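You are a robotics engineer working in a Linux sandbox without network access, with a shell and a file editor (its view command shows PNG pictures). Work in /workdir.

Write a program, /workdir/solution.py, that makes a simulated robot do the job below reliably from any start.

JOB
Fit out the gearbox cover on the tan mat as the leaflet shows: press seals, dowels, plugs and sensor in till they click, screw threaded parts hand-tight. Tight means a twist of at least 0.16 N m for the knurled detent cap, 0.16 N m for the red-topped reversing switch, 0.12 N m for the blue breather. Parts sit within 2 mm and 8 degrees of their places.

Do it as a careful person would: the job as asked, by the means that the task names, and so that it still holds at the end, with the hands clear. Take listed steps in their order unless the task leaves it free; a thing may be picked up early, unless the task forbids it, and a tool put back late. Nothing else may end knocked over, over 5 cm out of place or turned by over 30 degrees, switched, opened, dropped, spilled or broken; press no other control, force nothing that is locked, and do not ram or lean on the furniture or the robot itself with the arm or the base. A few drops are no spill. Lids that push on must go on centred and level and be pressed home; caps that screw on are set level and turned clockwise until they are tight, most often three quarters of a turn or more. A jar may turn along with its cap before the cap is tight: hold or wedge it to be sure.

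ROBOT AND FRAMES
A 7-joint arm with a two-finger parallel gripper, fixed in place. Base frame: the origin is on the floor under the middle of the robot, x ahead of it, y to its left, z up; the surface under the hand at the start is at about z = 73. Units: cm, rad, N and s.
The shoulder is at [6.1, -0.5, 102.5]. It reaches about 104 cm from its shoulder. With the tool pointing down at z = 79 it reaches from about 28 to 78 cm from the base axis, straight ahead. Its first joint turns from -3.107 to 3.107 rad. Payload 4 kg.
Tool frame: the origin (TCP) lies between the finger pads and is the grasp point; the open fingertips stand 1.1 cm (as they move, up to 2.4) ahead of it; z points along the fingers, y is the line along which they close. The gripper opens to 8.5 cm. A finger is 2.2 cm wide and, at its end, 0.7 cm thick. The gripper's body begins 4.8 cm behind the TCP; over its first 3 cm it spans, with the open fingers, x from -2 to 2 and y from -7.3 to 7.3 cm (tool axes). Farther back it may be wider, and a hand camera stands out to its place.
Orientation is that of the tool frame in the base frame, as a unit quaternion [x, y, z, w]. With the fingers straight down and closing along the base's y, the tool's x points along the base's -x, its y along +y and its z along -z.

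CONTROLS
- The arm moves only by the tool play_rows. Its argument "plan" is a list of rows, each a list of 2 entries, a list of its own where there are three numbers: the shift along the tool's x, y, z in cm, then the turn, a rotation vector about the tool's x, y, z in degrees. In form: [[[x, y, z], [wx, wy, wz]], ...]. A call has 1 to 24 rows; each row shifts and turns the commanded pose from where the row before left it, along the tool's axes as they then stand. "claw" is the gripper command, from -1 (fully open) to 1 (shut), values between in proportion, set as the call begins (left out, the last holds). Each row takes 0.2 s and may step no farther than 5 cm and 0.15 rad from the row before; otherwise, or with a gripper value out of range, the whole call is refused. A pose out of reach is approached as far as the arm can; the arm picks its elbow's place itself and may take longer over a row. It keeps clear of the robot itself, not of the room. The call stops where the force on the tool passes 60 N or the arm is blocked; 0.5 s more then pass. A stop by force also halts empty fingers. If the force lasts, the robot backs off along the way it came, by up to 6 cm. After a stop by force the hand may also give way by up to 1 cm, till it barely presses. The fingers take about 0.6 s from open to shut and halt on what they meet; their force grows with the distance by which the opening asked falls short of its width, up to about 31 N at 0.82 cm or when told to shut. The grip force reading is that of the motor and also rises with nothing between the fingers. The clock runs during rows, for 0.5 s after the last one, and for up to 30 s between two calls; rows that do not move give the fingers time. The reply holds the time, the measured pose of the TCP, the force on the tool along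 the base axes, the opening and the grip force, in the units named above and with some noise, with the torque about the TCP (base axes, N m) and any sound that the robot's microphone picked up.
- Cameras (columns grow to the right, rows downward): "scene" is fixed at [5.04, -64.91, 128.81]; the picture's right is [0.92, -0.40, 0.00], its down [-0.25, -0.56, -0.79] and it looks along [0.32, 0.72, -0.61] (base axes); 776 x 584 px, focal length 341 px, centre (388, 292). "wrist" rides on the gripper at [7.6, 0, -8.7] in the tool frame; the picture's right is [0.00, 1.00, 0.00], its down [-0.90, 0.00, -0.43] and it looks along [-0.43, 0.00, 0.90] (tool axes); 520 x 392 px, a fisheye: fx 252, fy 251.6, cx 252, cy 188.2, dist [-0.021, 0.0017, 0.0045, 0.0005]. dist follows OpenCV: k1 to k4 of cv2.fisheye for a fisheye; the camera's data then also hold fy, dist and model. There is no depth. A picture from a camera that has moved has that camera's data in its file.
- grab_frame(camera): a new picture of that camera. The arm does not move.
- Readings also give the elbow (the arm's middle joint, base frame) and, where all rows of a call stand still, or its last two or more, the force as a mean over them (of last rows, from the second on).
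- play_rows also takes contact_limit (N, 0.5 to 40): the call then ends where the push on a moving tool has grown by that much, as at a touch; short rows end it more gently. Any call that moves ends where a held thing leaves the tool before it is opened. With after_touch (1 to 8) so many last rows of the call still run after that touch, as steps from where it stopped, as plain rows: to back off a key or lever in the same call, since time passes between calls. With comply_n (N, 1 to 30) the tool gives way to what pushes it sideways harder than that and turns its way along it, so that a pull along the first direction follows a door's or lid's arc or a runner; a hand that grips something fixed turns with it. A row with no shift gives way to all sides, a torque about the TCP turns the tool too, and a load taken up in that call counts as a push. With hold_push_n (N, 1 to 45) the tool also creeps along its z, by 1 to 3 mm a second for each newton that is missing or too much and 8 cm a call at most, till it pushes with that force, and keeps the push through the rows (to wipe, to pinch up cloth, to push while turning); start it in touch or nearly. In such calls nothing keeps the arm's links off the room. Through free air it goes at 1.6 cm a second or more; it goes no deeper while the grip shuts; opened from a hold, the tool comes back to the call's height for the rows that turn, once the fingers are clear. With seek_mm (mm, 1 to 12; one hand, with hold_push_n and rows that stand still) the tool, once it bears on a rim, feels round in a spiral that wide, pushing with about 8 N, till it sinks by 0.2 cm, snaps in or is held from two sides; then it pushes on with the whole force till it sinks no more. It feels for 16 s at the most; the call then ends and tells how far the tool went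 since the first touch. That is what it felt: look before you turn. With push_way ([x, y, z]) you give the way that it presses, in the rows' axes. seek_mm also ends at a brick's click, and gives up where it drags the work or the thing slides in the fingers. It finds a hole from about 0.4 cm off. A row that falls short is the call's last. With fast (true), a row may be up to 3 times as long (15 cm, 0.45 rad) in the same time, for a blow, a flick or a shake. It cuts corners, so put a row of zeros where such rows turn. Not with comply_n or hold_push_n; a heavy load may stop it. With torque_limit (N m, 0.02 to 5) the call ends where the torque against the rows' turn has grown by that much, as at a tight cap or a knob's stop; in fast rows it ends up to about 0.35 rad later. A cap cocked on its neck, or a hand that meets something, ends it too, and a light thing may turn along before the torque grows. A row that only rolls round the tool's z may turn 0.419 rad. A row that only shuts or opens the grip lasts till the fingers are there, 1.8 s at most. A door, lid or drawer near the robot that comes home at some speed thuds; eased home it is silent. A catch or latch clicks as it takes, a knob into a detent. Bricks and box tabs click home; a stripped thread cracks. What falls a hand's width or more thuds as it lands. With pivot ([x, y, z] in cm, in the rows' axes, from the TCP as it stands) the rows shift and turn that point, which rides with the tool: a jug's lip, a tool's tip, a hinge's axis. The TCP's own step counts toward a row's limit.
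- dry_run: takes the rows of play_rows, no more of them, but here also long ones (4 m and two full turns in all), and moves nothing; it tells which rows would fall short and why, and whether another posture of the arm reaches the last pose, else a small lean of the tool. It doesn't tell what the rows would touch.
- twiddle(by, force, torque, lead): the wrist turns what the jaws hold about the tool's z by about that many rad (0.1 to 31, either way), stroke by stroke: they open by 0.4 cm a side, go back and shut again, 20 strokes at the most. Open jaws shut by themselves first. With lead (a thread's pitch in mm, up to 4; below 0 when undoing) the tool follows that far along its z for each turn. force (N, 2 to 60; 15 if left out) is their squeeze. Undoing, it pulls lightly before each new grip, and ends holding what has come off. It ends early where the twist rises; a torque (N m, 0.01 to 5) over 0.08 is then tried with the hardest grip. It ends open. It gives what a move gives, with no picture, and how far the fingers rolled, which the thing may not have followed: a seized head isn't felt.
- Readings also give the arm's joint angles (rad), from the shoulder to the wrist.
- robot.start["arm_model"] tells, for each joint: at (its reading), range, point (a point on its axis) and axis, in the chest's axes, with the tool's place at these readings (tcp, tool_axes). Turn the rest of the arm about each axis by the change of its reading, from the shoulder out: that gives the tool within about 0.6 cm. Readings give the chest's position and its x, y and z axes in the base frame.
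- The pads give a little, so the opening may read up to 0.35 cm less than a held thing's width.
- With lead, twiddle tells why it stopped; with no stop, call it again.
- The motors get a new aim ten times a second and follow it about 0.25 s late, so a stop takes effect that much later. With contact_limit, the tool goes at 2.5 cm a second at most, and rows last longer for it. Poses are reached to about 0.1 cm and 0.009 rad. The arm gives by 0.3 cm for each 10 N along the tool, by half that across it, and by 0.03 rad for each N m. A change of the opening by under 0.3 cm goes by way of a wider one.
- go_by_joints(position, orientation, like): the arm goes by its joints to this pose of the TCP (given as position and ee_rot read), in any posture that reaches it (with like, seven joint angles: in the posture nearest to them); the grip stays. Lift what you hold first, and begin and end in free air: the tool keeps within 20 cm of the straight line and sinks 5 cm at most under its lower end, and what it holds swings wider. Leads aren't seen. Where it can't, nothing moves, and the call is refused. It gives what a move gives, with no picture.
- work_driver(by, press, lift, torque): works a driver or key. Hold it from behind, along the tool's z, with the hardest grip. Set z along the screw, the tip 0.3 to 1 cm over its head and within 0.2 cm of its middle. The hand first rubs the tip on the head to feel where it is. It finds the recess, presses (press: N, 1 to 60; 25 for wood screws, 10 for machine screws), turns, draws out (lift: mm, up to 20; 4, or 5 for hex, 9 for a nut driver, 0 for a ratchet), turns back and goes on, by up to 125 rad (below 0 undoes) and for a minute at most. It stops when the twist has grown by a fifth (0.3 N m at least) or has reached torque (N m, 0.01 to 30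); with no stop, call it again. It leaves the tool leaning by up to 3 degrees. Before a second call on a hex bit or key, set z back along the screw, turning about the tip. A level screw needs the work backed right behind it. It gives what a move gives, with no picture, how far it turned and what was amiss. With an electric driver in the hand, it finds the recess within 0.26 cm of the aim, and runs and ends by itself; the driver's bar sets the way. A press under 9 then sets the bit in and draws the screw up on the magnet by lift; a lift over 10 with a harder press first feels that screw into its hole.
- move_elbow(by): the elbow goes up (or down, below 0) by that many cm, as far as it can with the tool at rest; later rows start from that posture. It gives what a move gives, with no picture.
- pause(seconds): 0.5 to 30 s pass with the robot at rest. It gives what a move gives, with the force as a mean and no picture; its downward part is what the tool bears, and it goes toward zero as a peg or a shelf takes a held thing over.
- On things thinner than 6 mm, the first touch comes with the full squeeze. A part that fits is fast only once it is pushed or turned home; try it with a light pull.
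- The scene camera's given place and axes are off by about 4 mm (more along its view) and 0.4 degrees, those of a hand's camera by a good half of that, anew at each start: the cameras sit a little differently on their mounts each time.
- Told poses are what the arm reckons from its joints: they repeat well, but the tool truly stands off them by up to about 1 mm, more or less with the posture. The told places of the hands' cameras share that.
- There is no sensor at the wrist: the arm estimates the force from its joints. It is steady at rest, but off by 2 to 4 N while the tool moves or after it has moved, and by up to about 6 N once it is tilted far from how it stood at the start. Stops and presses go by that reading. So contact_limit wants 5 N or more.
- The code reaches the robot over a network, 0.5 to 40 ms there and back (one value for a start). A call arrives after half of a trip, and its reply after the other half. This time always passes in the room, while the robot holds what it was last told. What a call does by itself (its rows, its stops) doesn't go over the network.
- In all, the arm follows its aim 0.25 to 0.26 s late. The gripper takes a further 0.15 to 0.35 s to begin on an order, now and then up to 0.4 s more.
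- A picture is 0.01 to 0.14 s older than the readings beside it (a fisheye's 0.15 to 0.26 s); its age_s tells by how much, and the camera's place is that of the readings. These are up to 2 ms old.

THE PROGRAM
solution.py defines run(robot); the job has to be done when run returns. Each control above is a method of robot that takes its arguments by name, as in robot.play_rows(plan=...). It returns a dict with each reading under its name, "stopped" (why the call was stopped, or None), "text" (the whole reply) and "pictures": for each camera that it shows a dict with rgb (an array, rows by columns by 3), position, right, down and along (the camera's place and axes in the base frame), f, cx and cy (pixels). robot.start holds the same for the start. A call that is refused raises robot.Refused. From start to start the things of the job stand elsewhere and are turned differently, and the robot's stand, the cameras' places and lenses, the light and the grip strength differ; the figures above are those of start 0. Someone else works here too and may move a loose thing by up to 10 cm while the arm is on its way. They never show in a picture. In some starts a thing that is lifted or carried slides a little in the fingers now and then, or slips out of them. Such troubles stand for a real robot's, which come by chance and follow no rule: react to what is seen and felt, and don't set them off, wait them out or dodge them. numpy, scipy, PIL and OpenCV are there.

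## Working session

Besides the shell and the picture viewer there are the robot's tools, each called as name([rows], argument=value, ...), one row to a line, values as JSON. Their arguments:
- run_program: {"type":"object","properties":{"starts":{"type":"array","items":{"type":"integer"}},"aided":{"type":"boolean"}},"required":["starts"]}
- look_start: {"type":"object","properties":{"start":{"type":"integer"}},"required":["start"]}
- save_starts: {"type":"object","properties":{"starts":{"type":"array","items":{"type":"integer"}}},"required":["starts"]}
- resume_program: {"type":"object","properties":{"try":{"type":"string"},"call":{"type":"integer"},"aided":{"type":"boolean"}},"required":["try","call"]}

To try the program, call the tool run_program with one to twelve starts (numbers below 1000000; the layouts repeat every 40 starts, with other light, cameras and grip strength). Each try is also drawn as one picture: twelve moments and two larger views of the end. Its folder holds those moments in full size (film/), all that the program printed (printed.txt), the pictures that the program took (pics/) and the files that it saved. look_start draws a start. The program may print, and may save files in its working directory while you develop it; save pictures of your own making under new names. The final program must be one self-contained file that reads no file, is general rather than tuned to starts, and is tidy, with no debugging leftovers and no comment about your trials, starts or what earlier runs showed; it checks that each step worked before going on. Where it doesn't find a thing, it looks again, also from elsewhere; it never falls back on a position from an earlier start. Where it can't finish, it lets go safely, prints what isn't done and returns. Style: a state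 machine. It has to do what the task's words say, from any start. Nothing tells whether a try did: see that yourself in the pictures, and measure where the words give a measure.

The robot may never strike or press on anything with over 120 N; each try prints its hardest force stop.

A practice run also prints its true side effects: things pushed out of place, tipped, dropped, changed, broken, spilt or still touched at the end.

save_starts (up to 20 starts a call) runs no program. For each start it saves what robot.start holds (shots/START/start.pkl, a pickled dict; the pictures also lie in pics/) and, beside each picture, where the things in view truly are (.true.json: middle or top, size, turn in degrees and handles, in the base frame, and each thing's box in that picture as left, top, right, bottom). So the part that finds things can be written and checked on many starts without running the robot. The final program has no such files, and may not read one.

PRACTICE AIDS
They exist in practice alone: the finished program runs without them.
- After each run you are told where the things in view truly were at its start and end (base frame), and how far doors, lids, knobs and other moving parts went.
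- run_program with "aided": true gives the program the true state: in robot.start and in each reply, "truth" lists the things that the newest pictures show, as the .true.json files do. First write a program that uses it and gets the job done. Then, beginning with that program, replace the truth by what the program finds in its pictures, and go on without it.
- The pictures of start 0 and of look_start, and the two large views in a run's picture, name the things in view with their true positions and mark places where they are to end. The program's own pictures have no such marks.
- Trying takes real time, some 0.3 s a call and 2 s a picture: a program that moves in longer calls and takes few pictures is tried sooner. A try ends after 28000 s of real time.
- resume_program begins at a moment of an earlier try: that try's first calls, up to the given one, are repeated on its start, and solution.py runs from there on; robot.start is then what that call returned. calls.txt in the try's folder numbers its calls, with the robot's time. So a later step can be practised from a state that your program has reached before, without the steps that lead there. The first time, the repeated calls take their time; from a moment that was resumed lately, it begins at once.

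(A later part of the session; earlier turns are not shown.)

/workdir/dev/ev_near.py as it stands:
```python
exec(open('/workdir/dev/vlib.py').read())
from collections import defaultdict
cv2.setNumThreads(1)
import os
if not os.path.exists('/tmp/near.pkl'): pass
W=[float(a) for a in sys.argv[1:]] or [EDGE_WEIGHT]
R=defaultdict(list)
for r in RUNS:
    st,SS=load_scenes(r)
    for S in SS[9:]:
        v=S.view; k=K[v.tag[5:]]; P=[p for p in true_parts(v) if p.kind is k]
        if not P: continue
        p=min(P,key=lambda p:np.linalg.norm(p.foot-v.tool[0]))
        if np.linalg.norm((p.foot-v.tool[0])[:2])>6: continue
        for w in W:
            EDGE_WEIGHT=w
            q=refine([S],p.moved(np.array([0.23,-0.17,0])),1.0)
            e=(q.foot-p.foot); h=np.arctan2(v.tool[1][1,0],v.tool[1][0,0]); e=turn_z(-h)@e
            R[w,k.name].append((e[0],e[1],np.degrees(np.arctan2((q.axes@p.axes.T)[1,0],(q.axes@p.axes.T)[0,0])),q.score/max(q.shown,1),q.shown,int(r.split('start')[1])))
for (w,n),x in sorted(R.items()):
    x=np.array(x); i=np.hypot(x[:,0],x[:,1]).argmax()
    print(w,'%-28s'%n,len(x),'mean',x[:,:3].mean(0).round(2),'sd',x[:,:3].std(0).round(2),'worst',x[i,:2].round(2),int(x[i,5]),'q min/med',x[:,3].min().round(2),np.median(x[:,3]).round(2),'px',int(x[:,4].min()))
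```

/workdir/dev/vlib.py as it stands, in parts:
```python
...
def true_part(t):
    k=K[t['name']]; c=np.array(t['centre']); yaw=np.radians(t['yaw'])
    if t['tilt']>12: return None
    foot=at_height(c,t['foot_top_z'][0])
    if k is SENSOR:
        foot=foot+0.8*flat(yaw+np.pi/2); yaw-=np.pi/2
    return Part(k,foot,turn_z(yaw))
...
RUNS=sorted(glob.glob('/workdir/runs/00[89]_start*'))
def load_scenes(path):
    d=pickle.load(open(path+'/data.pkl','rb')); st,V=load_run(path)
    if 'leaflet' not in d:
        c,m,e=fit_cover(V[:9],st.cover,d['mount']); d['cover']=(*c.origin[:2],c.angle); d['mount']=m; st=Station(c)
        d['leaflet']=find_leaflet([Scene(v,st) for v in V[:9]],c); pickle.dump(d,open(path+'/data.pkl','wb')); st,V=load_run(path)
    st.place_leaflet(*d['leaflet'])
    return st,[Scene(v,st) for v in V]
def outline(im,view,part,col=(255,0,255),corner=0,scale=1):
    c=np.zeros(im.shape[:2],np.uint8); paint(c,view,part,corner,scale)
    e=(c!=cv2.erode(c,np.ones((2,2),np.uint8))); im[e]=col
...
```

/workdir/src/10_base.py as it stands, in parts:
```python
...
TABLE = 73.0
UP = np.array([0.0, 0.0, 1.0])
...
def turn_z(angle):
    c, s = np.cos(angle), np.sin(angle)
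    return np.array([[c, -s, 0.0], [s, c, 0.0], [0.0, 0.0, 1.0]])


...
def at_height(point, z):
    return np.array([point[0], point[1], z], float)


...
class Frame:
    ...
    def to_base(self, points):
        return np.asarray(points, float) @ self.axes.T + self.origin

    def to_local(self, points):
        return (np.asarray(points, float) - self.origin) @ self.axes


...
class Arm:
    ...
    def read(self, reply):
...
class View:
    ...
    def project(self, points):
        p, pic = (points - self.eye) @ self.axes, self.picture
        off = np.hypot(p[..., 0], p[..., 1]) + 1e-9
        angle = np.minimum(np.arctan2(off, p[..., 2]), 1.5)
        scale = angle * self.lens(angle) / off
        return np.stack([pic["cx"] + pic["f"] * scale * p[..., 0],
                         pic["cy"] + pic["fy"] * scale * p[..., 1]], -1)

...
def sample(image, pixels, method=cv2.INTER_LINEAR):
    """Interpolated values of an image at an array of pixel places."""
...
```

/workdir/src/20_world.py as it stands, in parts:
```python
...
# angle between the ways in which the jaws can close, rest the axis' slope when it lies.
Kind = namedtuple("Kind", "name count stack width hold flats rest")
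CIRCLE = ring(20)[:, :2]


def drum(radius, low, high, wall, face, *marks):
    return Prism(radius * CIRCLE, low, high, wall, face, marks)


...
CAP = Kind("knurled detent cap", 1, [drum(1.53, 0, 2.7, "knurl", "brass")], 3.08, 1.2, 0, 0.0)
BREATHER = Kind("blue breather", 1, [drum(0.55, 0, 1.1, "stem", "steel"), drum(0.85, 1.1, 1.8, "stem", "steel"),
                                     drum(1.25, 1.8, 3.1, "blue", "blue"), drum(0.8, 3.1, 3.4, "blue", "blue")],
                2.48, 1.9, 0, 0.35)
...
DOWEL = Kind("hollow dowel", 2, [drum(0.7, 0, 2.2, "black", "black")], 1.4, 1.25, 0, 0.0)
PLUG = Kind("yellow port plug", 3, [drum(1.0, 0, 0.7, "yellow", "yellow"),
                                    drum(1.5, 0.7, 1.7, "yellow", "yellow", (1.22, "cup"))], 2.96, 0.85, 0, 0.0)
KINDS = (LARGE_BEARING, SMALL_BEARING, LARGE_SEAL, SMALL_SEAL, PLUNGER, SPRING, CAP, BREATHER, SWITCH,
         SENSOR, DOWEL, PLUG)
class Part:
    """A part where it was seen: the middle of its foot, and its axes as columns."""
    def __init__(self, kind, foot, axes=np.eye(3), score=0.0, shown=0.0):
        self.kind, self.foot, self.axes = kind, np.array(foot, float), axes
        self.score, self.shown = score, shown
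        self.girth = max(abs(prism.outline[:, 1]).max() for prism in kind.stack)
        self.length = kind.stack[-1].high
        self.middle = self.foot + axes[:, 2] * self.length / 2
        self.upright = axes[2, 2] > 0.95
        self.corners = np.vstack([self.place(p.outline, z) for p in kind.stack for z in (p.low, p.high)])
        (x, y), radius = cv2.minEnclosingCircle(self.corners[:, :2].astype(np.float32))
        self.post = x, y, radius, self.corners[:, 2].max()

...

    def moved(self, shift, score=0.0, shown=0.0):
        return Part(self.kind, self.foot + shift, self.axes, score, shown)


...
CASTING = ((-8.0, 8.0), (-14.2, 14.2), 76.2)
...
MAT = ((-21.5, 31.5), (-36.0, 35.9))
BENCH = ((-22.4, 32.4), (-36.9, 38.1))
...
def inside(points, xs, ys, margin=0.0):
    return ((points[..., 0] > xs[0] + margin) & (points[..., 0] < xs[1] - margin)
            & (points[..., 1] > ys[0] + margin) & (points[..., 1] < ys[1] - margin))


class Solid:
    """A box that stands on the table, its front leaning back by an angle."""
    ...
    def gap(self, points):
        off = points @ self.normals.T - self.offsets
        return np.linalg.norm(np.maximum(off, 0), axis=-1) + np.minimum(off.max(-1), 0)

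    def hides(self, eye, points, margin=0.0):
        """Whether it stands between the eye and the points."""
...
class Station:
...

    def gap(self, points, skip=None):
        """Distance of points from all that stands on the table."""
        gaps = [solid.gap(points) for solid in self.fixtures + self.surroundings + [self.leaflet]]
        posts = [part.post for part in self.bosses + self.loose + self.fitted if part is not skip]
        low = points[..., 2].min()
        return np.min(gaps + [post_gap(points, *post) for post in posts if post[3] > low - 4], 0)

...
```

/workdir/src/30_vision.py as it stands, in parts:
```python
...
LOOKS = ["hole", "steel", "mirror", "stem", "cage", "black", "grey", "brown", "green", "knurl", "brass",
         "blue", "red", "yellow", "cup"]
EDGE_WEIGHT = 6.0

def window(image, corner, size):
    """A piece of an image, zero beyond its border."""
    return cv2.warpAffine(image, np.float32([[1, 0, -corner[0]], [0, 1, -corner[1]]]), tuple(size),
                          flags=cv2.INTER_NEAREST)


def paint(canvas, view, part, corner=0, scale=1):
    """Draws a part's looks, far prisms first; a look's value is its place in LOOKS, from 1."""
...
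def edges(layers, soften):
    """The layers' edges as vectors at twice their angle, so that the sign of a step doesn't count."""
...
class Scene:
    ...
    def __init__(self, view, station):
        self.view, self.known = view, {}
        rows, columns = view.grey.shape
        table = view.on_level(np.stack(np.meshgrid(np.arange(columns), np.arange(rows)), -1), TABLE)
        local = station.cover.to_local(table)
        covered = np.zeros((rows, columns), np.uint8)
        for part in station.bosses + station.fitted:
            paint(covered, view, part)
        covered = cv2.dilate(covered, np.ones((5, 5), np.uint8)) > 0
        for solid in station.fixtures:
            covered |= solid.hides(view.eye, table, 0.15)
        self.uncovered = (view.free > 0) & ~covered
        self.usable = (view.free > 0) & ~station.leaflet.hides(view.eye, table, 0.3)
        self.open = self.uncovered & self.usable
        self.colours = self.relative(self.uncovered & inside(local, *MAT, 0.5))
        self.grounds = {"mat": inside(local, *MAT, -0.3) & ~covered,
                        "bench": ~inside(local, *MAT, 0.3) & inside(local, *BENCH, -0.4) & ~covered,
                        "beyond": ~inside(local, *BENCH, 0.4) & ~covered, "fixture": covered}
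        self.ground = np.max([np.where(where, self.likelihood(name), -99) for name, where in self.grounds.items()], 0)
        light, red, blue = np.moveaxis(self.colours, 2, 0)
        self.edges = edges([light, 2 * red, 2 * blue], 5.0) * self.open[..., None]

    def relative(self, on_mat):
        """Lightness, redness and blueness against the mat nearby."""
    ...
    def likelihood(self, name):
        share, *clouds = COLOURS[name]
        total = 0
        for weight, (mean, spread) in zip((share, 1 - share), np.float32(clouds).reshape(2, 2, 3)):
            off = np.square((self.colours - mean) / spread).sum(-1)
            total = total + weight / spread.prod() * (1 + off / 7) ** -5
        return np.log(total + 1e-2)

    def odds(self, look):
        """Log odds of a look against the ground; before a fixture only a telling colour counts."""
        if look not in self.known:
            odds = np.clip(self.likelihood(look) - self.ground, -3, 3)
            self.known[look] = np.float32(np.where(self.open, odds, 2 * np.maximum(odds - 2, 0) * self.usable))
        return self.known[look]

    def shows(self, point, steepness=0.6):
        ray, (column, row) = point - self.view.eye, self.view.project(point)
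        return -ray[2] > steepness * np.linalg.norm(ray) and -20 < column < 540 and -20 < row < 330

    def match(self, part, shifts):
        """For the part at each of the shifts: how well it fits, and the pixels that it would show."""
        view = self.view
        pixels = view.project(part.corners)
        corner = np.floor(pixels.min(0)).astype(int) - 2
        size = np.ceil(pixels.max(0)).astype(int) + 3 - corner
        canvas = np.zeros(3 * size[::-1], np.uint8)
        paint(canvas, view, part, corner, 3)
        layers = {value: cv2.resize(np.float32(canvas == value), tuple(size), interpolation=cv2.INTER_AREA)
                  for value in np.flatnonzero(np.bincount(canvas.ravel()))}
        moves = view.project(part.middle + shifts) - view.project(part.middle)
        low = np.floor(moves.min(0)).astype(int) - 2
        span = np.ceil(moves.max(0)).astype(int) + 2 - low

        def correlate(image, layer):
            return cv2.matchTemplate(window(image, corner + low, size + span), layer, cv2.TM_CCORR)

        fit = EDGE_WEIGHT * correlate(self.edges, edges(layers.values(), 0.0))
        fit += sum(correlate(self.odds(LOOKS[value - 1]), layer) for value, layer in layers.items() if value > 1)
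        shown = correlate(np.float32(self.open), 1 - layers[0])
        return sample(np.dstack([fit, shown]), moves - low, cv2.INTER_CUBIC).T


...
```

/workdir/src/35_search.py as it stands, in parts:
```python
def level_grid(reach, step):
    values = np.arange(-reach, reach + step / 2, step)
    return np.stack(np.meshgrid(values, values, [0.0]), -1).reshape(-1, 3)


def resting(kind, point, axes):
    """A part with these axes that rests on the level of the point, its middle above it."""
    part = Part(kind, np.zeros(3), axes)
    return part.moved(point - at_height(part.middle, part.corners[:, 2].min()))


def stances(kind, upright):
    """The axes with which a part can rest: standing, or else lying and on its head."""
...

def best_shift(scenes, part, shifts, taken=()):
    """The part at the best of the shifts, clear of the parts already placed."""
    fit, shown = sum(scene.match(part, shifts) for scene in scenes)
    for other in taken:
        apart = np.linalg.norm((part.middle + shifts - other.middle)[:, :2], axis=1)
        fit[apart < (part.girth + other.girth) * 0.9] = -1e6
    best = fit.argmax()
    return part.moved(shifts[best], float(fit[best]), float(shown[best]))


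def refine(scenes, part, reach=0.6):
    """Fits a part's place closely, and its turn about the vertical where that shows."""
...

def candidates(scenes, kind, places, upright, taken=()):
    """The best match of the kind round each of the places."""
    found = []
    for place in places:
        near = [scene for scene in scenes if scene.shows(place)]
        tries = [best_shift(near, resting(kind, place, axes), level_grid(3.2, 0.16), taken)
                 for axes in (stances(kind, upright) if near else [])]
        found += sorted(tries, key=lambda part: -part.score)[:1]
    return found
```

```bash
cd /workdir && python3 - <<'E'
w=open('/workdir/src/20_world.py').read()
w=w.replace('''drum(1.0, 0, 0.7, "yellow", "yellow")''','''drum(1.0, 0, 0.85, "yellow", "yellow")''').replace('drum(1.5, 0.7, 1.7,','drum(1.5, 0.85, 1.7,')
w=w.replace('drum(0.85, 1.1, 1.8, "stem", "steel")','drum(0.85, 1.1, 1.95, "stem", "steel")').replace('drum(1.25, 1.8, 3.1, "blue", "blue"), drum(0.8, 3.1, 3.4,','drum(1.25, 1.95, 3.15, "blue", "blue"), drum(0.8, 3.15, 3.4,')
open('/workdir/src/20_world.py','w').write(w)
v=open('/workdir/src/30_vision.py').read()
v=v.replace("EDGE_WEIGHT = 6.0","EDGE_WEIGHT = 20.0\nANY_COLOUR = 2.5")
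v=v.replace("""        self.ground = np.max([np.where(where, self.likelihood(name), -99) for name, where in self.grounds.items()], 0)
""","""        self.ground = np.max([np.where(where, self.likelihood(name), 0) for name, where in grounds.items()], 0)
        self.ground = np.maximum(self.ground, ANY_COLOUR)
""").replace("""        self.grounds = {"mat": inside(local, *MAT, -0.3) & ~covered,
                        "bench": ~inside(local, *MAT, 0.3) & inside(local, *BENCH, -0.4) & ~covered,
                        "beyond": ~inside(local, *BENCH, 0.4) & ~covered, "fixture": covered}
""","""        self.grounds = grounds = {"mat": inside(local, *MAT, -0.3) & ~covered,
                   "bench": ~inside(local, *MAT, 0.3) & inside(local, *BENCH, -0.4) & ~covered,
                   "beyond": ~inside(local, *BENCH, 0.4) & ~covered, "fixture": covered}
""").replace("2 * np.maximum(odds - 2, 0) * self.usable","2 * np.maximum(odds - 1.5, 0) * self.usable")
open('/workdir/src/30_vision.py','w').write(v)
s=open('/workdir/src/35_search.py').read()
s=s[:s.index("def candidates(")]+'''def best_stance(scenes, kind, place, choices, reach, taken=()):
    """The best match of a kind round a place, or None where no picture shows it."""
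    near = [scene for scene in scenes if scene.shows(place)]
    shifts = level_grid(reach, 0.16)
    tries = [best_shift(near, resting(kind, place, axes), shifts, taken) for axes in choices if near]
    return max(tries, key=lambda part: part.score, default=None)


def convincing(part):
    return part is not None and part.score > max(120, 1.3 * part.shown)


def find_parts(scenes, wanted, places, taken):
    """Finds the wanted kinds round the places, the clearest first, each where no other part is."""
    wanted, found = list(wanted), []
    for upright in (True, False):
        def propose(kind, place):
            return best_stance(scenes, kind, place, stances(kind, upright), 3.2, taken + found), place

        pool = [propose(kind, place) for kind in KINDS if kind in wanted for place in places]
        while pool := [entry for entry in pool if convincing(entry[0]) and entry[0].kind in wanted]:
            pool.sort(key=lambda entry: entry[0].score)
            part, place = pool.pop()
            if not any(part.meets(other) for other in found):
                found.append(identify(scenes, part, taken + found))
                wanted.remove(part.kind)
            pool.append(propose(part.kind, place))
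    return found


def identify(scenes, part, taken=()):
    """Tells whether a part stands, lies or is on its head, and fits it closely."""
    place = at_height(part.middle, part.corners[:, 2].min())
    near = [scene for scene in scenes if scene.shows(place)]
    fits = [best_stance(near, part.kind, place, stances(part.kind, upright), 1.6, taken) for upright in (True, False)]
    return max((refine(near, fit) for fit in fits if fit), key=lambda p: p.score * (1.05 if p.upright else 1), default=part)
'''
s=s.replace("fit[apart < (part.girth + other.girth) * 0.9] = -1e6","fit[apart < 0.95 * (part.girth + other.girth)] = -1e6")
open('/workdir/src/35_search.py','w').write(s)
w=open('/workdir/src/20_world.py').read()
w=w.replace('''    def moved(self''','''    def meets(self, other):
        return np.linalg.norm((self.middle - other.middle)[:2]) < 0.9 * (self.girth + other.girth)

    def moved(self''')
w=w.replace('''Kind = namedtuple("Kind", "name count stack width hold flats rest")''','''Kind = namedtuple("Kind", "name count stack width hold flats rest")
Kind.__eq__ = lambda a, b: a is b
Kind.__hash__ = lambda a: id(a)''')
open('/workdir/src/20_world.py','w').write(w)
E
cat > dev/ev_survey.py <<'E'
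exec(open('/workdir/dev/vlib.py').read())
cv2.setNumThreads(1)
from multiprocessing import Pool
def one(r):
    st,SS=load_scenes(r); out=[]
    T={}
    for S in SS:
        for t in S.view.truth:
            if t['name'] in K: T[t['name'],tuple(np.round(t['centre'],0))]=t
    places=[st.cover.to_base([x,y,TABLE]) for x in np.arange(-19.5,31,6) for y in np.arange(-34.5,38,6.3)]
    places=[p for p in places if min(s.gap(p+0.5*UP) for s in (st.leaflet,Solid(st.cover,*CASTING[:2],200)))>-0.4 or True]
    t0=time.time(); F=find_parts(SS[1:9],[k for k in KINDS for _ in range(k.count)],places,[]); dt=time.time()-t0
    out.append(f'{r[-12:]} found {len(F)} truth {len(T)} {dt:.0f}s minq {min((round(p.score/max(p.shown,1),2),p.kind.name) for p in F)} mins {min((int(p.score),p.kind.name) for p in F)}')
    for p in F:
        c=[t for t in T.values() if t['name']==p.kind.name]
        t=min(c,key=lambda t:np.linalg.norm(p.middle-t['centre'])) if c else None
        if t is None: out.append('   no truth '+p.kind.name); continue
        tp=true_part(t); e=np.linalg.norm((p.middle-(tp.middle if tp else t['centre']))[:2])
        if e>0.3 or not p.upright or tp is None: out.append(f'   {p.kind.name} err {e:.2f} axis {p.axes[:,2].round(2)} true tilt {t["tilt"]} yaw {t["yaw"]} score {p.score:.0f}/{p.shown:.0f} at {st.cover.to_local(p.middle).round(1)}')
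    return '\n'.join(out)
with Pool(2) as P:
    for o in P.imap(one,[r for r in RUNS if len(sys.argv)<2 or r.split('start')[1] in sys.argv[1:]]): print(o,flush=True)
E
export OMP_NUM_THREADS=1 OPENBLAS_NUM_THREADS=1; time python3 dev/ev_survey.py
```

```text
/008_start13 found 15 truth 15 58s minq (2.52, 'large ball bearing') mins (1663, 'hollow dowel')
   yellow port plug err 18.64 axis [0. 0. 1.] true tilt 0 yaw 177.0 score 2842/-0 at [ 7.4 11.9 73.8]
   hollow dowel err 33.95 axis [-0.94  0.35  0.  ] true tilt 0 yaw -37.0 score 3048/1073 at [-13.5   3.5  73.7]
/008_start17 found 15 truth 15 34s minq (2.12, 'knurled detent cap') mins (1375, 'hollow dowel')
   hollow dowel err 16.08 axis [0.78 0.63 0.  ] true tilt 0 yaw -44.0 score 1376/0 at [-6.7  8.  73.7]
s/008_start4 found 15 truth 15 35s minq (1.42, 'large ball bearing') mins (1761, 'detent plunger')
   yellow port plug err 16.80 axis [0. 0. 1.] true tilt 0 yaw 93.0 score 4027/-0 at [ 7.4 11.8 73.8]
   large ball bearing err 34.23 axis [0. 0. 1.] true tilt 0 yaw 82.0 score 2752/1935 at [11.7 -0.8 73.8]
   detent plunger err 0.62 axis [ 0.44 -0.89 -0.12] true tilt 97 yaw -121.0 score 1761/873 at [ 9.7 -1.1 73.6]
s/008_start6 found 15 truth 15 33s minq (2.32, 'large oil seal') mins (1860, 'red-topped reversing switch')
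   hollow dowel err 10.66 axis [0.35 0.94 0.  ] true tilt 0 yaw 6.0 score 2178/-0 at [-6.6  8.2 73.7]
s/009_start0 found 15 truth 15 34s minq (2.14, 'large ball bearing') mins (902, 'detent plunger')
   yellow port plug err 21.57 axis [0. 0. 1.] true tilt 0 yaw -78.0 score 3958/2 at [ 7.5 11.7 73.8]
   black speed sensor err 36.24 axis [0. 0. 1.] true tilt 0 yaw 143.0 score 3580/-0 at [-6.8  1.9 75.2]
   hollow dowel err 12.71 axis [0.68 0.73 0.  ] true tilt 0 yaw -95.0 score 2192/-0 at [-6.6  8.1 73.7]
s/009_start1 found 15 truth 15 34s minq (2.08, 'large ball bearing') mins (1539, 'green detent spring')
   black speed sensor err 41.85 axis [0. 0. 1.] true tilt 0 yaw 103.0 score 2939/-0 at [-7.2  8.2 75.2]
   hollow dowel err 20.98 axis [-0.68  0.73  0.  ] true tilt 0 yaw 60.0 score 1805/-0 at [ 7.7  7.3 73.7]
/009_start12 found 15 truth 15 33s minq (2.23, 'green detent spring') mins (1247, 'detent plunger')
   black speed sensor err 37.53 axis [0. 0. 1.] true tilt 0 yaw -56.0 score 3160/0 at [-5.   3.4 75.2]
   yellow port plug err 20.61 axis [0. 0. 1.] true tilt 0 yaw 2.0 score 2099/-0 at [ 5.9 13.6 73.8]
   hollow dowel err 10.70 axis [-0.68  0.73  0.  ] true tilt 0 yaw 110.0 score 2069/0 at [ 7.7  7.2 73.7]
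/009_start15 found 15 truth 15 31s minq (2.22, 'knurled detent cap') mins (1440, 'detent plunger')
   yellow port plug err 20.66 axis [0. 0. 1.] true tilt 0 yaw 37.0 score 3613/3 at [ 7.5 11.6 73.8]
/009_start16 found 15 truth 15 33s minq (2.41, 'large oil seal') mins (2075, 'hollow dowel')
   black speed sensor err 36.76 axis [0.8 0.6 0. ] true tilt 0 yaw -83.0 score 3351/0 at [-4.9  2.  74.2]
/009_start19 found 15 truth 15 33s minq (1.66, 'small ball bearing') mins (1401, 'small ball bearing')
   blue breather err 0.14 axis [-0.79  0.5   0.34] true tilt 70 yaw -104.0 score 3338/1055 at [ -2.9 -17.2  74.1]
   hollow dowel err 14.97 axis [0.59 0.8  0.  ] true tilt 0 yaw 114.0 score 2696/1168 at [-10.5  -6.9  73.7]
   small ball bearing err 14.05 axis [0. 0. 1.] true tilt 0 yaw -5.0 score 1401/842 at [  1.1 -38.8  73.7]
s/009_start2 found 15 truth 15 33s minq (2.45, 'large oil seal') mins (1712, 'detent plunger')
   hollow dowel err 30.99 axis [0.41 0.91 0.  ] true tilt 0 yaw -129.0 score 2935/999 at [ -6.2 -16.8  73.7]
   detent plunger err 23.84 axis [-0.21 -0.97 -0.12] true tilt 0 yaw -150.0 score 1712/479 at [ -4.3 -15.7  73.6]
/009_start22 found 14 truth 15 58s minq (1.97, 'black speed sensor') mins (1520, 'hollow dowel')
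   yellow port plug err 17.51 axis [0. 0. 1.] true tilt 0 yaw -167.0 score 3160/8 at [ 7.6 11.5 73.8]
   black speed sensor err 25.34 axis [ 0.07 -1.    0.  ] true tilt 0 yaw 83.0 score 2885/1467 at [ -6.8 -39.7  74.2]
   blue breather err 0.10 axis [ 0.  0. -1.] true tilt 180 yaw 88.0 score 5328/2288 at [-14.9  -8.1  74.7]
/009_start28 found 15 truth 15 32s minq (2.02, 'large ball bearing') mins (1419, 'detent plunger')
   yellow port plug err 14.23 axis [0. 0. 1.] true tilt 0 yaw 71.0 score 3565/8 at [ 7.7 11.4 73.8]
   blue breather err 0.16 axis [-0.69  0.64  0.34] true tilt 70 yaw -108.0 score 3829/1213 at [  1.  -17.3  74.1]
   hollow dowel err 15.30 axis [0.63 0.78 0.  ] true tilt 0 yaw 95.0 score 2220/0 at [-6.6  8.2 73.7]
   detent plunger err 19.14 axis [-0.77 -0.62 -0.12] true tilt 0 yaw 55.0 score 1419/490 at [  1.7 -37.5  73.6]
s/009_start7 found 15 truth 15 30s minq (2.42, 'large ball bearing') mins (907, 'detent plunger')
   black speed sensor err 41.07 axis [-0.75 -0.66  0.  ] true tilt 0 yaw 78.0 score 3683/-0 at [-6.1  7.8 74.2]
   yellow port plug err 18.51 axis [0. 0. 1.] true tilt 0 yaw -74.0 score 3669/0 at [ 7.4 11.8 73.8]
   hollow dowel err 9.72 axis [-0.78  0.63  0.  ] true tilt 0 yaw -107.0 score 2339/0 at [-5.8  2.  73.7]
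   hollow dowel err 8.65 axis [0. 0. 1.] true tilt 0 yaw -107.0 score 1602/0 at [-1.8 -4.3 74.1]
s/009_start8 found 15 truth 15 32s minq (2.47, 'small ball bearing') mins (857, 'red-topped reversing switch')
   hollow dowel err 8.21 axis [-0.78  0.63  0.  ] true tilt 0 yaw 122.0 score 2243/0 at [-6.6  8.1 73.7]
   detent plunger err 40.62 axis [ 0.77 -0.62 -0.12] true tilt 0 yaw 149.0 score 1622/601 at [  0.3 -37.4  73.6]
   red-topped reversing switch err 7.03 axis [ 0.  0. -1.] true tilt 0 yaw 148.0 score 858/0 at [ -6.9 -12.   74.6]
s/009_start9 found 15 truth 15 31s minq (1.42, 'detent plunger') mins (1933, 'green detent spring')
   detent plunger err 24.99 axis [-0.62  0.77 -0.12] true tilt 0 yaw -66.0 score 1976/1392 at [-9.8  1.  73.6]
real	5m28.033s
user	10m25.001s
sys	0m1.407s
```

```bash
cd /workdir && python3 - <<'E'
v=open('/workdir/src/30_vision.py').read()
a=v.index("    def odds(self, look):"); b=v.index("    def shows(")
v=v[:a]+'''    def odds(self, look):
        """Log odds of a look against the ground; before a fixture only a telling colour counts."""
        if look not in self.known:
            odds = np.clip(self.likelihood(look) - self.ground, -3, 3) - DOUBT
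            self.known[look] = np.float32(np.where(self.open, odds, np.maximum(odds, 0) * (look in TELLING)))
        return self.known[look]

    def explain(self, parts):
        """Keeps the pixels of these parts out of further matches."""
        canvas = np.zeros(self.open.shape, np.uint8)
        for part in parts:
            paint(canvas, self.view, part)
        self.unexplained = np.float32(self.usable & (cv2.dilate(canvas, np.ones((5, 5), np.uint8)) == 0))

'''+v[b:]
v=v.replace("ANY_COLOUR = 2.5","ANY_COLOUR = 2.5\nDOUBT = 1.0").replace("EDGE_WEIGHT = 20.0",'TELLING = ("brown", "green", "blue", "red")\nEDGE_WEIGHT = 20.0')
v=v.replace("""        self.edges = edges([light, 2 * red, 2 * blue], 5.0) * self.open[..., None]
""","""        self.edges = edges([light, 2 * red, 2 * blue], 5.0) * self.open[..., None]
        self.explain([])
""")
v=v.replace("""        def correlate(image, layer):
            return cv2.matchTemplate(window(image, corner + low, size + span), layer, cv2.TM_CCORR)
""","""        unexplained = window(self.unexplained, corner + low, size + span)

        def correlate(image, layer):
            piece = (window(image, corner + low, size + span).T * unexplained.T).T
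            return cv2.matchTemplate(piece, layer, cv2.TM_CCORR)
""").replace("shown = correlate(np.float32(self.open), 1 - layers[0])","shown = correlate(self.open.view(np.uint8), 1 - layers[0])")
v=v.replace("solid.hides(view.eye, table, 0.15)","solid.hides(view.eye, table, 0.2)")
open('/workdir/src/30_vision.py','w').write(v)
s=open('/workdir/src/35_search.py').read()
s=s[:s.index("def best_shift(")]+'''def best_shift(scenes, part, shifts):
    fit, shown = sum(scene.match(part, shifts) for scene in scenes)
    best = fit.argmax()
    return part.moved(shifts[best], float(fit[best]), float(shown[best]))


def refine(scenes, part, reach=0.6):
    """Fits a part's place closely, and its turn about the vertical where that shows."""
    part = best_shift(scenes, part, level_grid(reach, 0.1))
    if part.kind.flats or abs(part.axes[2, 2]) < 0.95:
        for step in np.radians([16, 8, 4, 2]):
            turned = [Part(part.kind, part.middle + turn_z(a) @ (part.foot - part.middle), turn_z(a) @ part.axes)
                      for a in (-step, 0, step)]
            part = max((best_shift(scenes, p, level_grid(0.4, 0.05)) for p in turned), key=lambda p: p.score)
    return best_shift(scenes, part, level_grid(0.16, 0.02))


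def best_stance(scenes, kind, place, upright, reach):
    """The best match of a kind round a place, or None where no picture shows it."""
    near = [scene for scene in scenes if scene.shows(place)]
    shifts = level_grid(reach, 0.16)
    tries = [best_shift(near, resting(kind, place, axes), shifts) for axes in stances(kind, upright) if near]
    return max(tries, key=lambda part: part.score, default=None)


def identify(scenes, part):
    """Tells whether a part stands, lies or is on its head, and fits it closely."""
    place = at_height(part.middle, part.corners[:, 2].min())
    near = [scene for scene in scenes if scene.shows(place)]
    fits = [refine(near, fit) for fit in (best_stance(near, part.kind, place, up, 1.6) for up in (True, False)) if fit]
    return max(fits, key=lambda fit: fit.score * (1.1 if fit.upright else 1), default=part)


def convincing(part):
    return part is not None and part.score > max(100, 0.6 * part.shown)


def odd_places(scenes, station):
    """Places on the bench where something unexplained shows."""
    x, y = np.meshgrid(np.arange(*BENCH[0], 0.25), np.arange(*BENCH[1], 0.25))
    points = station.cover.to_base(np.stack([x, y, 0 * x + TABLE + 1], -1))
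    oddness = np.zeros(x.shape, np.float32)
    for scene in scenes:
        odd = (np.max([scene.odds(look) for look in LOOKS[1:]], 0) > 1) * scene.unexplained
        rays = points - scene.view.eye
        seen = sample(odd, scene.view.project(points)) * (-rays[..., 2] > 0.6 * np.linalg.norm(rays, axis=-1))
        oddness = np.maximum(oddness, cv2.GaussianBlur(np.float32(seen), (0, 0), 2))
    places = []
    while oddness.max() > 0.45 and len(places) < 60:
        row, column = np.unravel_index(oddness.argmax(), oddness.shape)
        places.append(at_height(points[row, column], TABLE))
        cv2.circle(oddness, (int(column), int(row)), 11, 0, -1)
    return places


def find_parts(scenes, station, wanted, known):
    """Finds the wanted kinds, the clearest first, in what the known parts leave unexplained."""
    wanted, found = list(wanted), []

    def propose(kind, place, upright):
        part = best_stance(scenes, kind, place, upright, 2.9)
        if convincing(part) and station.can_hold(part):
            pool.append((part, place, upright, len(found)))

    for upright in (True, False):
        for scene in scenes:
            scene.explain(known + found)
        pool = []
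        for place in odd_places(scenes, station) if wanted else []:
            for kind in dict.fromkeys(wanted):
                propose(kind, place, upright)
        while pool and wanted:
            pool.sort(key=lambda entry: entry[0].score - 0.5 * entry[0].shown)
            part, place, upright, age = pool.pop()
            if part.kind not in wanted:
                continue
            if all(np.linalg.norm(other.middle - part.middle) > 7 for other in found[age:]):
                found.append(identify(scenes, part))
                wanted.remove(part.kind)
                for scene in scenes:
                    scene.explain(known + found)
            propose(part.kind, place, upright)
    return found
'''
open('/workdir/src/35_search.py','w').write(s)
w=open('/workdir/src/20_world.py').read()
w=w.replace('''    def meets(self, other):
        return np.linalg.norm((self.middle - other.middle)[:2]) < 0.9 * (self.girth + other.girth)

''','').replace("        self.girth = max(abs(prism.outline[:, 1]).max() for prism in kind.stack)\n","")
w=w.replace('''    def gap(self, points, skip=None):
        """Distance of points from all''','''    def can_hold(self, part):
        """Whether a part could be where it seems to be."""
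        return (inside(self.cover.to_local(part.middle), *BENCH) and self.leaflet.gap(part.middle) > 0
                and self.fixtures[1].gap(part.middle) > 0)

    def gap(self, points, skip=None):
        """Distance of points from all''')
open('/workdir/src/20_world.py','w').write(w)
e=open('/workdir/dev/ev_survey.py').read()
import re
e=re.sub(r"    places=.*\n","",e).replace("find_parts(SS[1:9],[k for k in KINDS for _ in range(k.count)],places,[])","find_parts(SS[1:9],st,[k for k in KINDS for _ in range(k.count)],[])")
open('/workdir/dev/ev_survey.py','w').write(e)
E
export OMP_NUM_THREADS=1 OPENBLAS_NUM_THREADS=1; time python3 dev/ev_survey.py
```

```text
/008_start13 found 15 truth 15 13s minq (1.68, 'hollow dowel') mins (672, 'hollow dowel')
/008_start17 found 15 truth 15 14s minq (1.14, 'knurled detent cap') mins (564, 'hollow dowel')
s/008_start4 found 15 truth 15 13s minq (1.09, 'yellow port plug') mins (1068, 'yellow port plug')
   detent plunger err 0.22 axis [ 0.82 -0.56 -0.12] true tilt 97 yaw -121.0 score 1697/1157 at [10.3 -1.  73.6]
s/008_start6 found 15 truth 15 13s minq (1.47, 'large oil seal') mins (995, 'hollow dowel')
s/009_start0 found 15 truth 15 11s minq (1.39, 'large ball bearing') mins (551, 'detent plunger')
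s/009_start1 found 15 truth 15 15s minq (1.29, 'large ball bearing') mins (954, 'hollow dowel')
/009_start12 found 15 truth 15 12s minq (1.23, 'green detent spring') mins (693, 'detent plunger')
/009_start15 found 15 truth 15 12s minq (1.21, 'knurled detent cap') mins (913, 'detent plunger')
/009_start16 found 15 truth 15 13s minq (1.55, 'large oil seal') mins (1378, 'hollow dowel')
/009_start19 found 15 truth 15 14s minq (1.45, 'detent plunger') mins (1083, 'hollow dowel')
   blue breather err 0.12 axis [-0.73  0.59  0.34] true tilt 70 yaw -104.0 score 2093/990 at [ -3.  -17.2  74.1]
s/009_start2 found 15 truth 15 13s minq (1.56, 'hollow dowel') mins (436, 'detent plunger')
/009_start22 found 15 truth 15 14s minq (1.32, 'blue breather') mins (965, 'hollow dowel')
   blue breather err 0.10 axis [ 0.  0. -1.] true tilt 180 yaw 88.0 score 3019/2286 at [-14.9  -8.1  74.7]
/009_start28 found 15 truth 15 12s minq (1.21, 'large ball bearing') mins (435, 'detent plunger')
   blue breather err 0.15 axis [-0.66  0.66  0.34] true tilt 70 yaw -108.0 score 2413/1153 at [  1.  -17.3  74.1]
s/009_start7 found 15 truth 15 12s minq (1.39, 'black speed sensor') mins (552, 'detent plunger')
s/009_start8 found 15 truth 15 14s minq (1.64, 'red-topped reversing switch') mins (1028, 'green detent spring')
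s/009_start9 found 15 truth 15 13s minq (1.14, 'knurled detent cap') mins (807, 'detent plunger')
real	2m12.837s
user	4m16.375s
sys	0m1.717s
```

```bash
cd /workdir
cat dev/x4.py | head -80; grep -n -i "seek\|sank\|twiddle" runs/007_start3/printed.txt | head -20
```

```text
BORE=dict(big=(57.289,-11.118,76.948),small=(60.474,-18.311,76.929),plugA=(63.468,-13.725,77.23),plugB=(51.101,-12.919,77.241),plugC=(51.906,-18.101,77.219),dowA=(51.296,-7.217,77.339),dowB=(62.866,-32.585,77.317),detent=(62.075,-24.494,78.549),breather=(58.298,-29.695,78.227),switch=(51.907,-31.084,77.605),sensor=(55.297,-23.49,78.016))
def settle(a,p,R):
    for i in range(4):
        a.go(p,R)
        if np.linalg.norm((a.p-p)[:2])<0.04: break
def truth(a,name,near,tag):
    o=a.snap(tag)
    ts=[t for t in o['truth'] if t['name']==name]
    if not ts: print('unseen',name); return None
    t=min(ts,key=lambda t:np.linalg.norm(np.array(t['centre'][:2])-near[:2]))
    print('  truth',tag,t['centre'],t['yaw'],t['tilt'],t['foot_top_z']); return t
def pick(a,name,d,h,yaw,tag,w=0,near=None):
    ts=[t for t in a.r.start['truth'] if t['name']==name]
    t=min(ts,key=lambda t:np.linalg.norm(np.array(t['centre'][:2])-(near if near is not None else [0,0])))
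    R=down(np.radians(yaw)); p=np.array([*t['centre'][:2],73+h+tip(d)])
    a.go([a.p[0],a.p[1],max(a.p[2],85)]); a.go([p[0],p[1],min(85,p[2]+5)],R,claw=claw(min(8.5,d+1.8)))
    t=truth(a,name,p,tag+'_pre'); p[:2]=t['centre'][:2]
    if 'sensor' in name:
        y=np.radians(t['yaw']); p[:2]+=SGN*0.8*np.array([-np.sin(y),np.cos(y)])
    a.go(p+[0,0,2],R); settle(a,p,R); off=a.p-p
    a.still(3,claw=1 if not w else claw(w)); log(tag+' grip',a.o)
    a.go(p+[0,0,1.5],R); a.go([p[0]*.9,p[1]*.9,86],R); log(tag+' up',a.o); return R,a.R.T@off*[1,0,1]
def over(a,b,d,h,R,off,tag,dz=0.6):
    p=np.array(BORE[b])+[0,0,h+tip(d)]+R@off
    a.go([p[0],p[1],p[2]+3],R); settle(a,p+[0,0,dz],R); a.snap(tag+'_over'); log(tag+' over (rim at %.2f)'%p[2],a.o); return p
def leave(a,name,d,tag):
    a.still(3,claw=claw(d+1.0)); log(tag+' open',a.o); a.go(a.p+[0,0,5]); truth(a,name,a.p,tag+'_end')
SGN=1
def run(robot):
    a=Arm(robot); canon(a); P=np.pi
    for b,dy in (('big',2.7),('detent',0),('plugB',0)):
        p=np.array(BORE[b])+[0,dy,2.37]
        a.go([p[0],p[1],85],down(P),claw=claw(0.3)); a.go(p+[0,0,1]); a.go(p-[0,0,2],step=0.2,contact_limit=6); log('touch %s %.2f'%(b,p[2]),a.o); a.go(p+[0,0,5])
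    for name,b,d,h,yaw in (('large ball bearing','big',4.7,0.7,180),('small ball bearing','small',3.5,0.7,150)):
        R,off=pick(a,name,d,h,yaw,b); p=over(a,b,d,h,R,off,b)
        log('seek',a.still(2,hold_push_n=10,seek_mm=4)); leave(a,name,d,b)
    for name,b,d,h,yaw in (('large oil seal','big',5.7,0.4,200),('small oil seal','small',4.5,0.4,140)):
        R,off=pick(a,name,d,h,yaw,b+'seal',w=d-0.25); p=over(a,b,d,h,R,off,b+'seal',1.2)
        log('down',a.go(p-[0,0,0.6],step=0.15,contact_limit=5)); leave(a,name,d,b+'seal')
        p=np.array(BORE[b])+[0,0,2.35+2.5]; a.go(p,R,claw=claw(d*0.55)); settle(a,p,R)
        log('touch',a.go(p-[0,0,3],step=0.2,contact_limit=5))
        for f in (10,20,30): log('push%d'%f,a.still(8,hold_push_n=f))
        a.go(a.p+[0,0,5]); truth(a,name,a.p,b+'seal_pressed')
    for name,d,h,yaw in (('detent plunger',0.8,2.6,130),('green detent spring',1.4,1.7,90)):
        R,off=pick(a,name,d,h,yaw,name[:6]); R=down(np.radians(150)); p=over(a,'detent',d,h,R,off,name[:6],0.6 if d<1 else 2.2)
        log('down',a.go(p-[0,0,h-0.7],step=0.2,contact_limit=5)); leave(a,name,d,name[:6])
    for name,b,d,h,yaw,dz,tq in (('knurled detent cap','detent',3.1,1.3,180,2,0.2),('blue breather','breather',2.5,2.0,90,.6,0.15),('red-topped reversing switch','switch',2.7,1.2,152,.6,0.2)):
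        R,off=pick(a,name,d,h,yaw,name[:3]); R=down(np.radians(150)); p=over(a,b,d,h,R,off,name[:3],dz)
        log('down',a.go(p-[0,0,1.5],step=0.15,contact_limit=5)); truth(a,name,a.p,name[:3]+'_set')
        for i in range(3):
            log('twiddle',a.take(robot.twiddle(by=6.3,lead=1.5,torque=tq))); print(a.o['joint angles'],a.o['stopped']); truth(a,name,a.p,name[:3]+'_tw%d'%i)
            if 'tight' in a.o['text'] or a.o['stopped']: break
        leave(a,name,d,name[:3])
    for name,b,d,h,yaw,near in (('hollow dowel','dowA',1.4,1.3,180,(44,-19)),('yellow port plug','plugB',3.0,0.9,180,(43,-12))):
        R,off=pick(a,name,d,h,yaw,b,near=near); p=over(a,b,d,h,R,off,b)
        log('seek',a.still(2,hold_push_n=20,seek_mm=4)); leave(a,name,d,b)
13:seek t57.3 p[57.39, -11.19, 79.04] f[-7.0, -3.2, 5.3] tq[0.02, -0.11, -0.2] w4.68 gf20.3 mean force: [-1.05, -1.01, 5.91] | the tool went since the first touch: [0.07, -0.01, -0.02]
20:seek t93.2 p[60.44, -18.44, 79.23] f[10.5, 9.8, 5.7] tq[0.3, 0.12, -0.11] w3.48 gf20.8 mean force: [0.39, 0.04, 6.52] | the tool went since the first touch: [-0.08, -0.09, 0.04]
72:twiddle t242.3 p[62.11, -24.56, 81.7] f[-0.5, -0.7, -0.6] tq[0.27, -0.06, -0.01] w4.63 gf0.2 mean force: [-0.64, -0.72, -0.63] | fingers rolled: 6.283 | strokes: 3
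75:twiddle t275.0 p[62.15, -24.57, 81.54] f[1.4, 0.0, 0.4] tq[0.04, 0.21, 0.05] w4.56 gf0.0 mean force: [1.25, 0.01, 0.29] | fingers rolled: 6.283 | strokes: 3
78:twiddle t315.7 p[62.17, -24.53, 81.4] f[0.0, 0.2, -0.7] tq[-0.02, 0.0, -0.15] w4.56 gf0.1 mean force: [-0.1, 0.2, -0.59] | fingers rolled: 5.62 | strokes: 4 | stopped: the twist at the wrist rose to the torque asked for
90:twiddle t356.5 p[58.37, -29.8, 81.85] f[0.2, -0.3, -0.6] tq[0.14, 0.02, 0.04] w3.76 gf0.1 mean force: [0.07, -0.47, -0.64] | fingers rolled: 6.301 | strokes: 3
93:twiddle t388.3 p[58.32, -29.78, 81.74] f[0.9, -0.1, 0.0] tq[0.11, 0.05, -0.05] w3.76 gf0.0 mean force: [0.91, -0.19, 0.06] | fingers rolled: 6.301 | strokes: 3
96:twiddle t427.9 p[58.3, -29.78, 81.62] f[-0.4, 0.5, -0.5] tq[0.0, -0.12, -0.08] w3.76 gf0.1 mean force: [-0.41, 0.5, -0.47] | fingers rolled: 5.62 | strokes: 4 | stopped: the twist at the wrist rose to the torque asked for
108:twiddle t469.2 p[51.9, -31.11, 80.49] f[0.3, 0.5, -0.3] tq[0.02, -0.15, 0.04] w4.12 gf0.0 mean force: [0.25, 0.45, -0.37] | fingers rolled: 6.301 | strokes: 3
111:twiddle t501.0 p[51.88, -31.08, 80.34] f[0.6, 0.4, -0.7] tq[0.06, -0.11, -0.07] w4.12 gf0.1 mean force: [0.48, 0.55, -0.75] | fingers rolled: 6.301 | strokes: 3
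114:twiddle t540.5 p[51.87, -31.18, 80.19] f[0.3, -1.0, -0.3] tq[0.2, 0.02, -0.1] w4.12 gf0.1 mean force: [0.13, -0.88, -0.19] | fingers rolled: 5.672 | strokes: 4 | stopped: the twist at the wrist rose to the torque asked for
123:seek t561.4 p[51.45, -7.29, 79.72] f[0.6, 0.6, -0.9] tq[-0.03, 0.13, 0.18] w1.36 gf21.0 mean force: [0.78, 0.1, 6.41] | the tool went since the first touch: [0.09, -0.06, -1.02] | stopped in row 2: it sank and bears again, or is held from two sides; the commanded pose is now the measured one
130:seek t583.9 p[51.26, -12.97, 79.55] f[1.6, -0.8, 1.2] tq[-0.02, 0.09, -0.14] w2.95 gf20.8 mean force: [2.62, -0.58, 7.91] | the tool went since the first touch: [0.03, 0.0, -0.11] | heard: snap | stopped in row 2: it sank and bears again, or is held from two sides; the commanded pose is now the measured one
```

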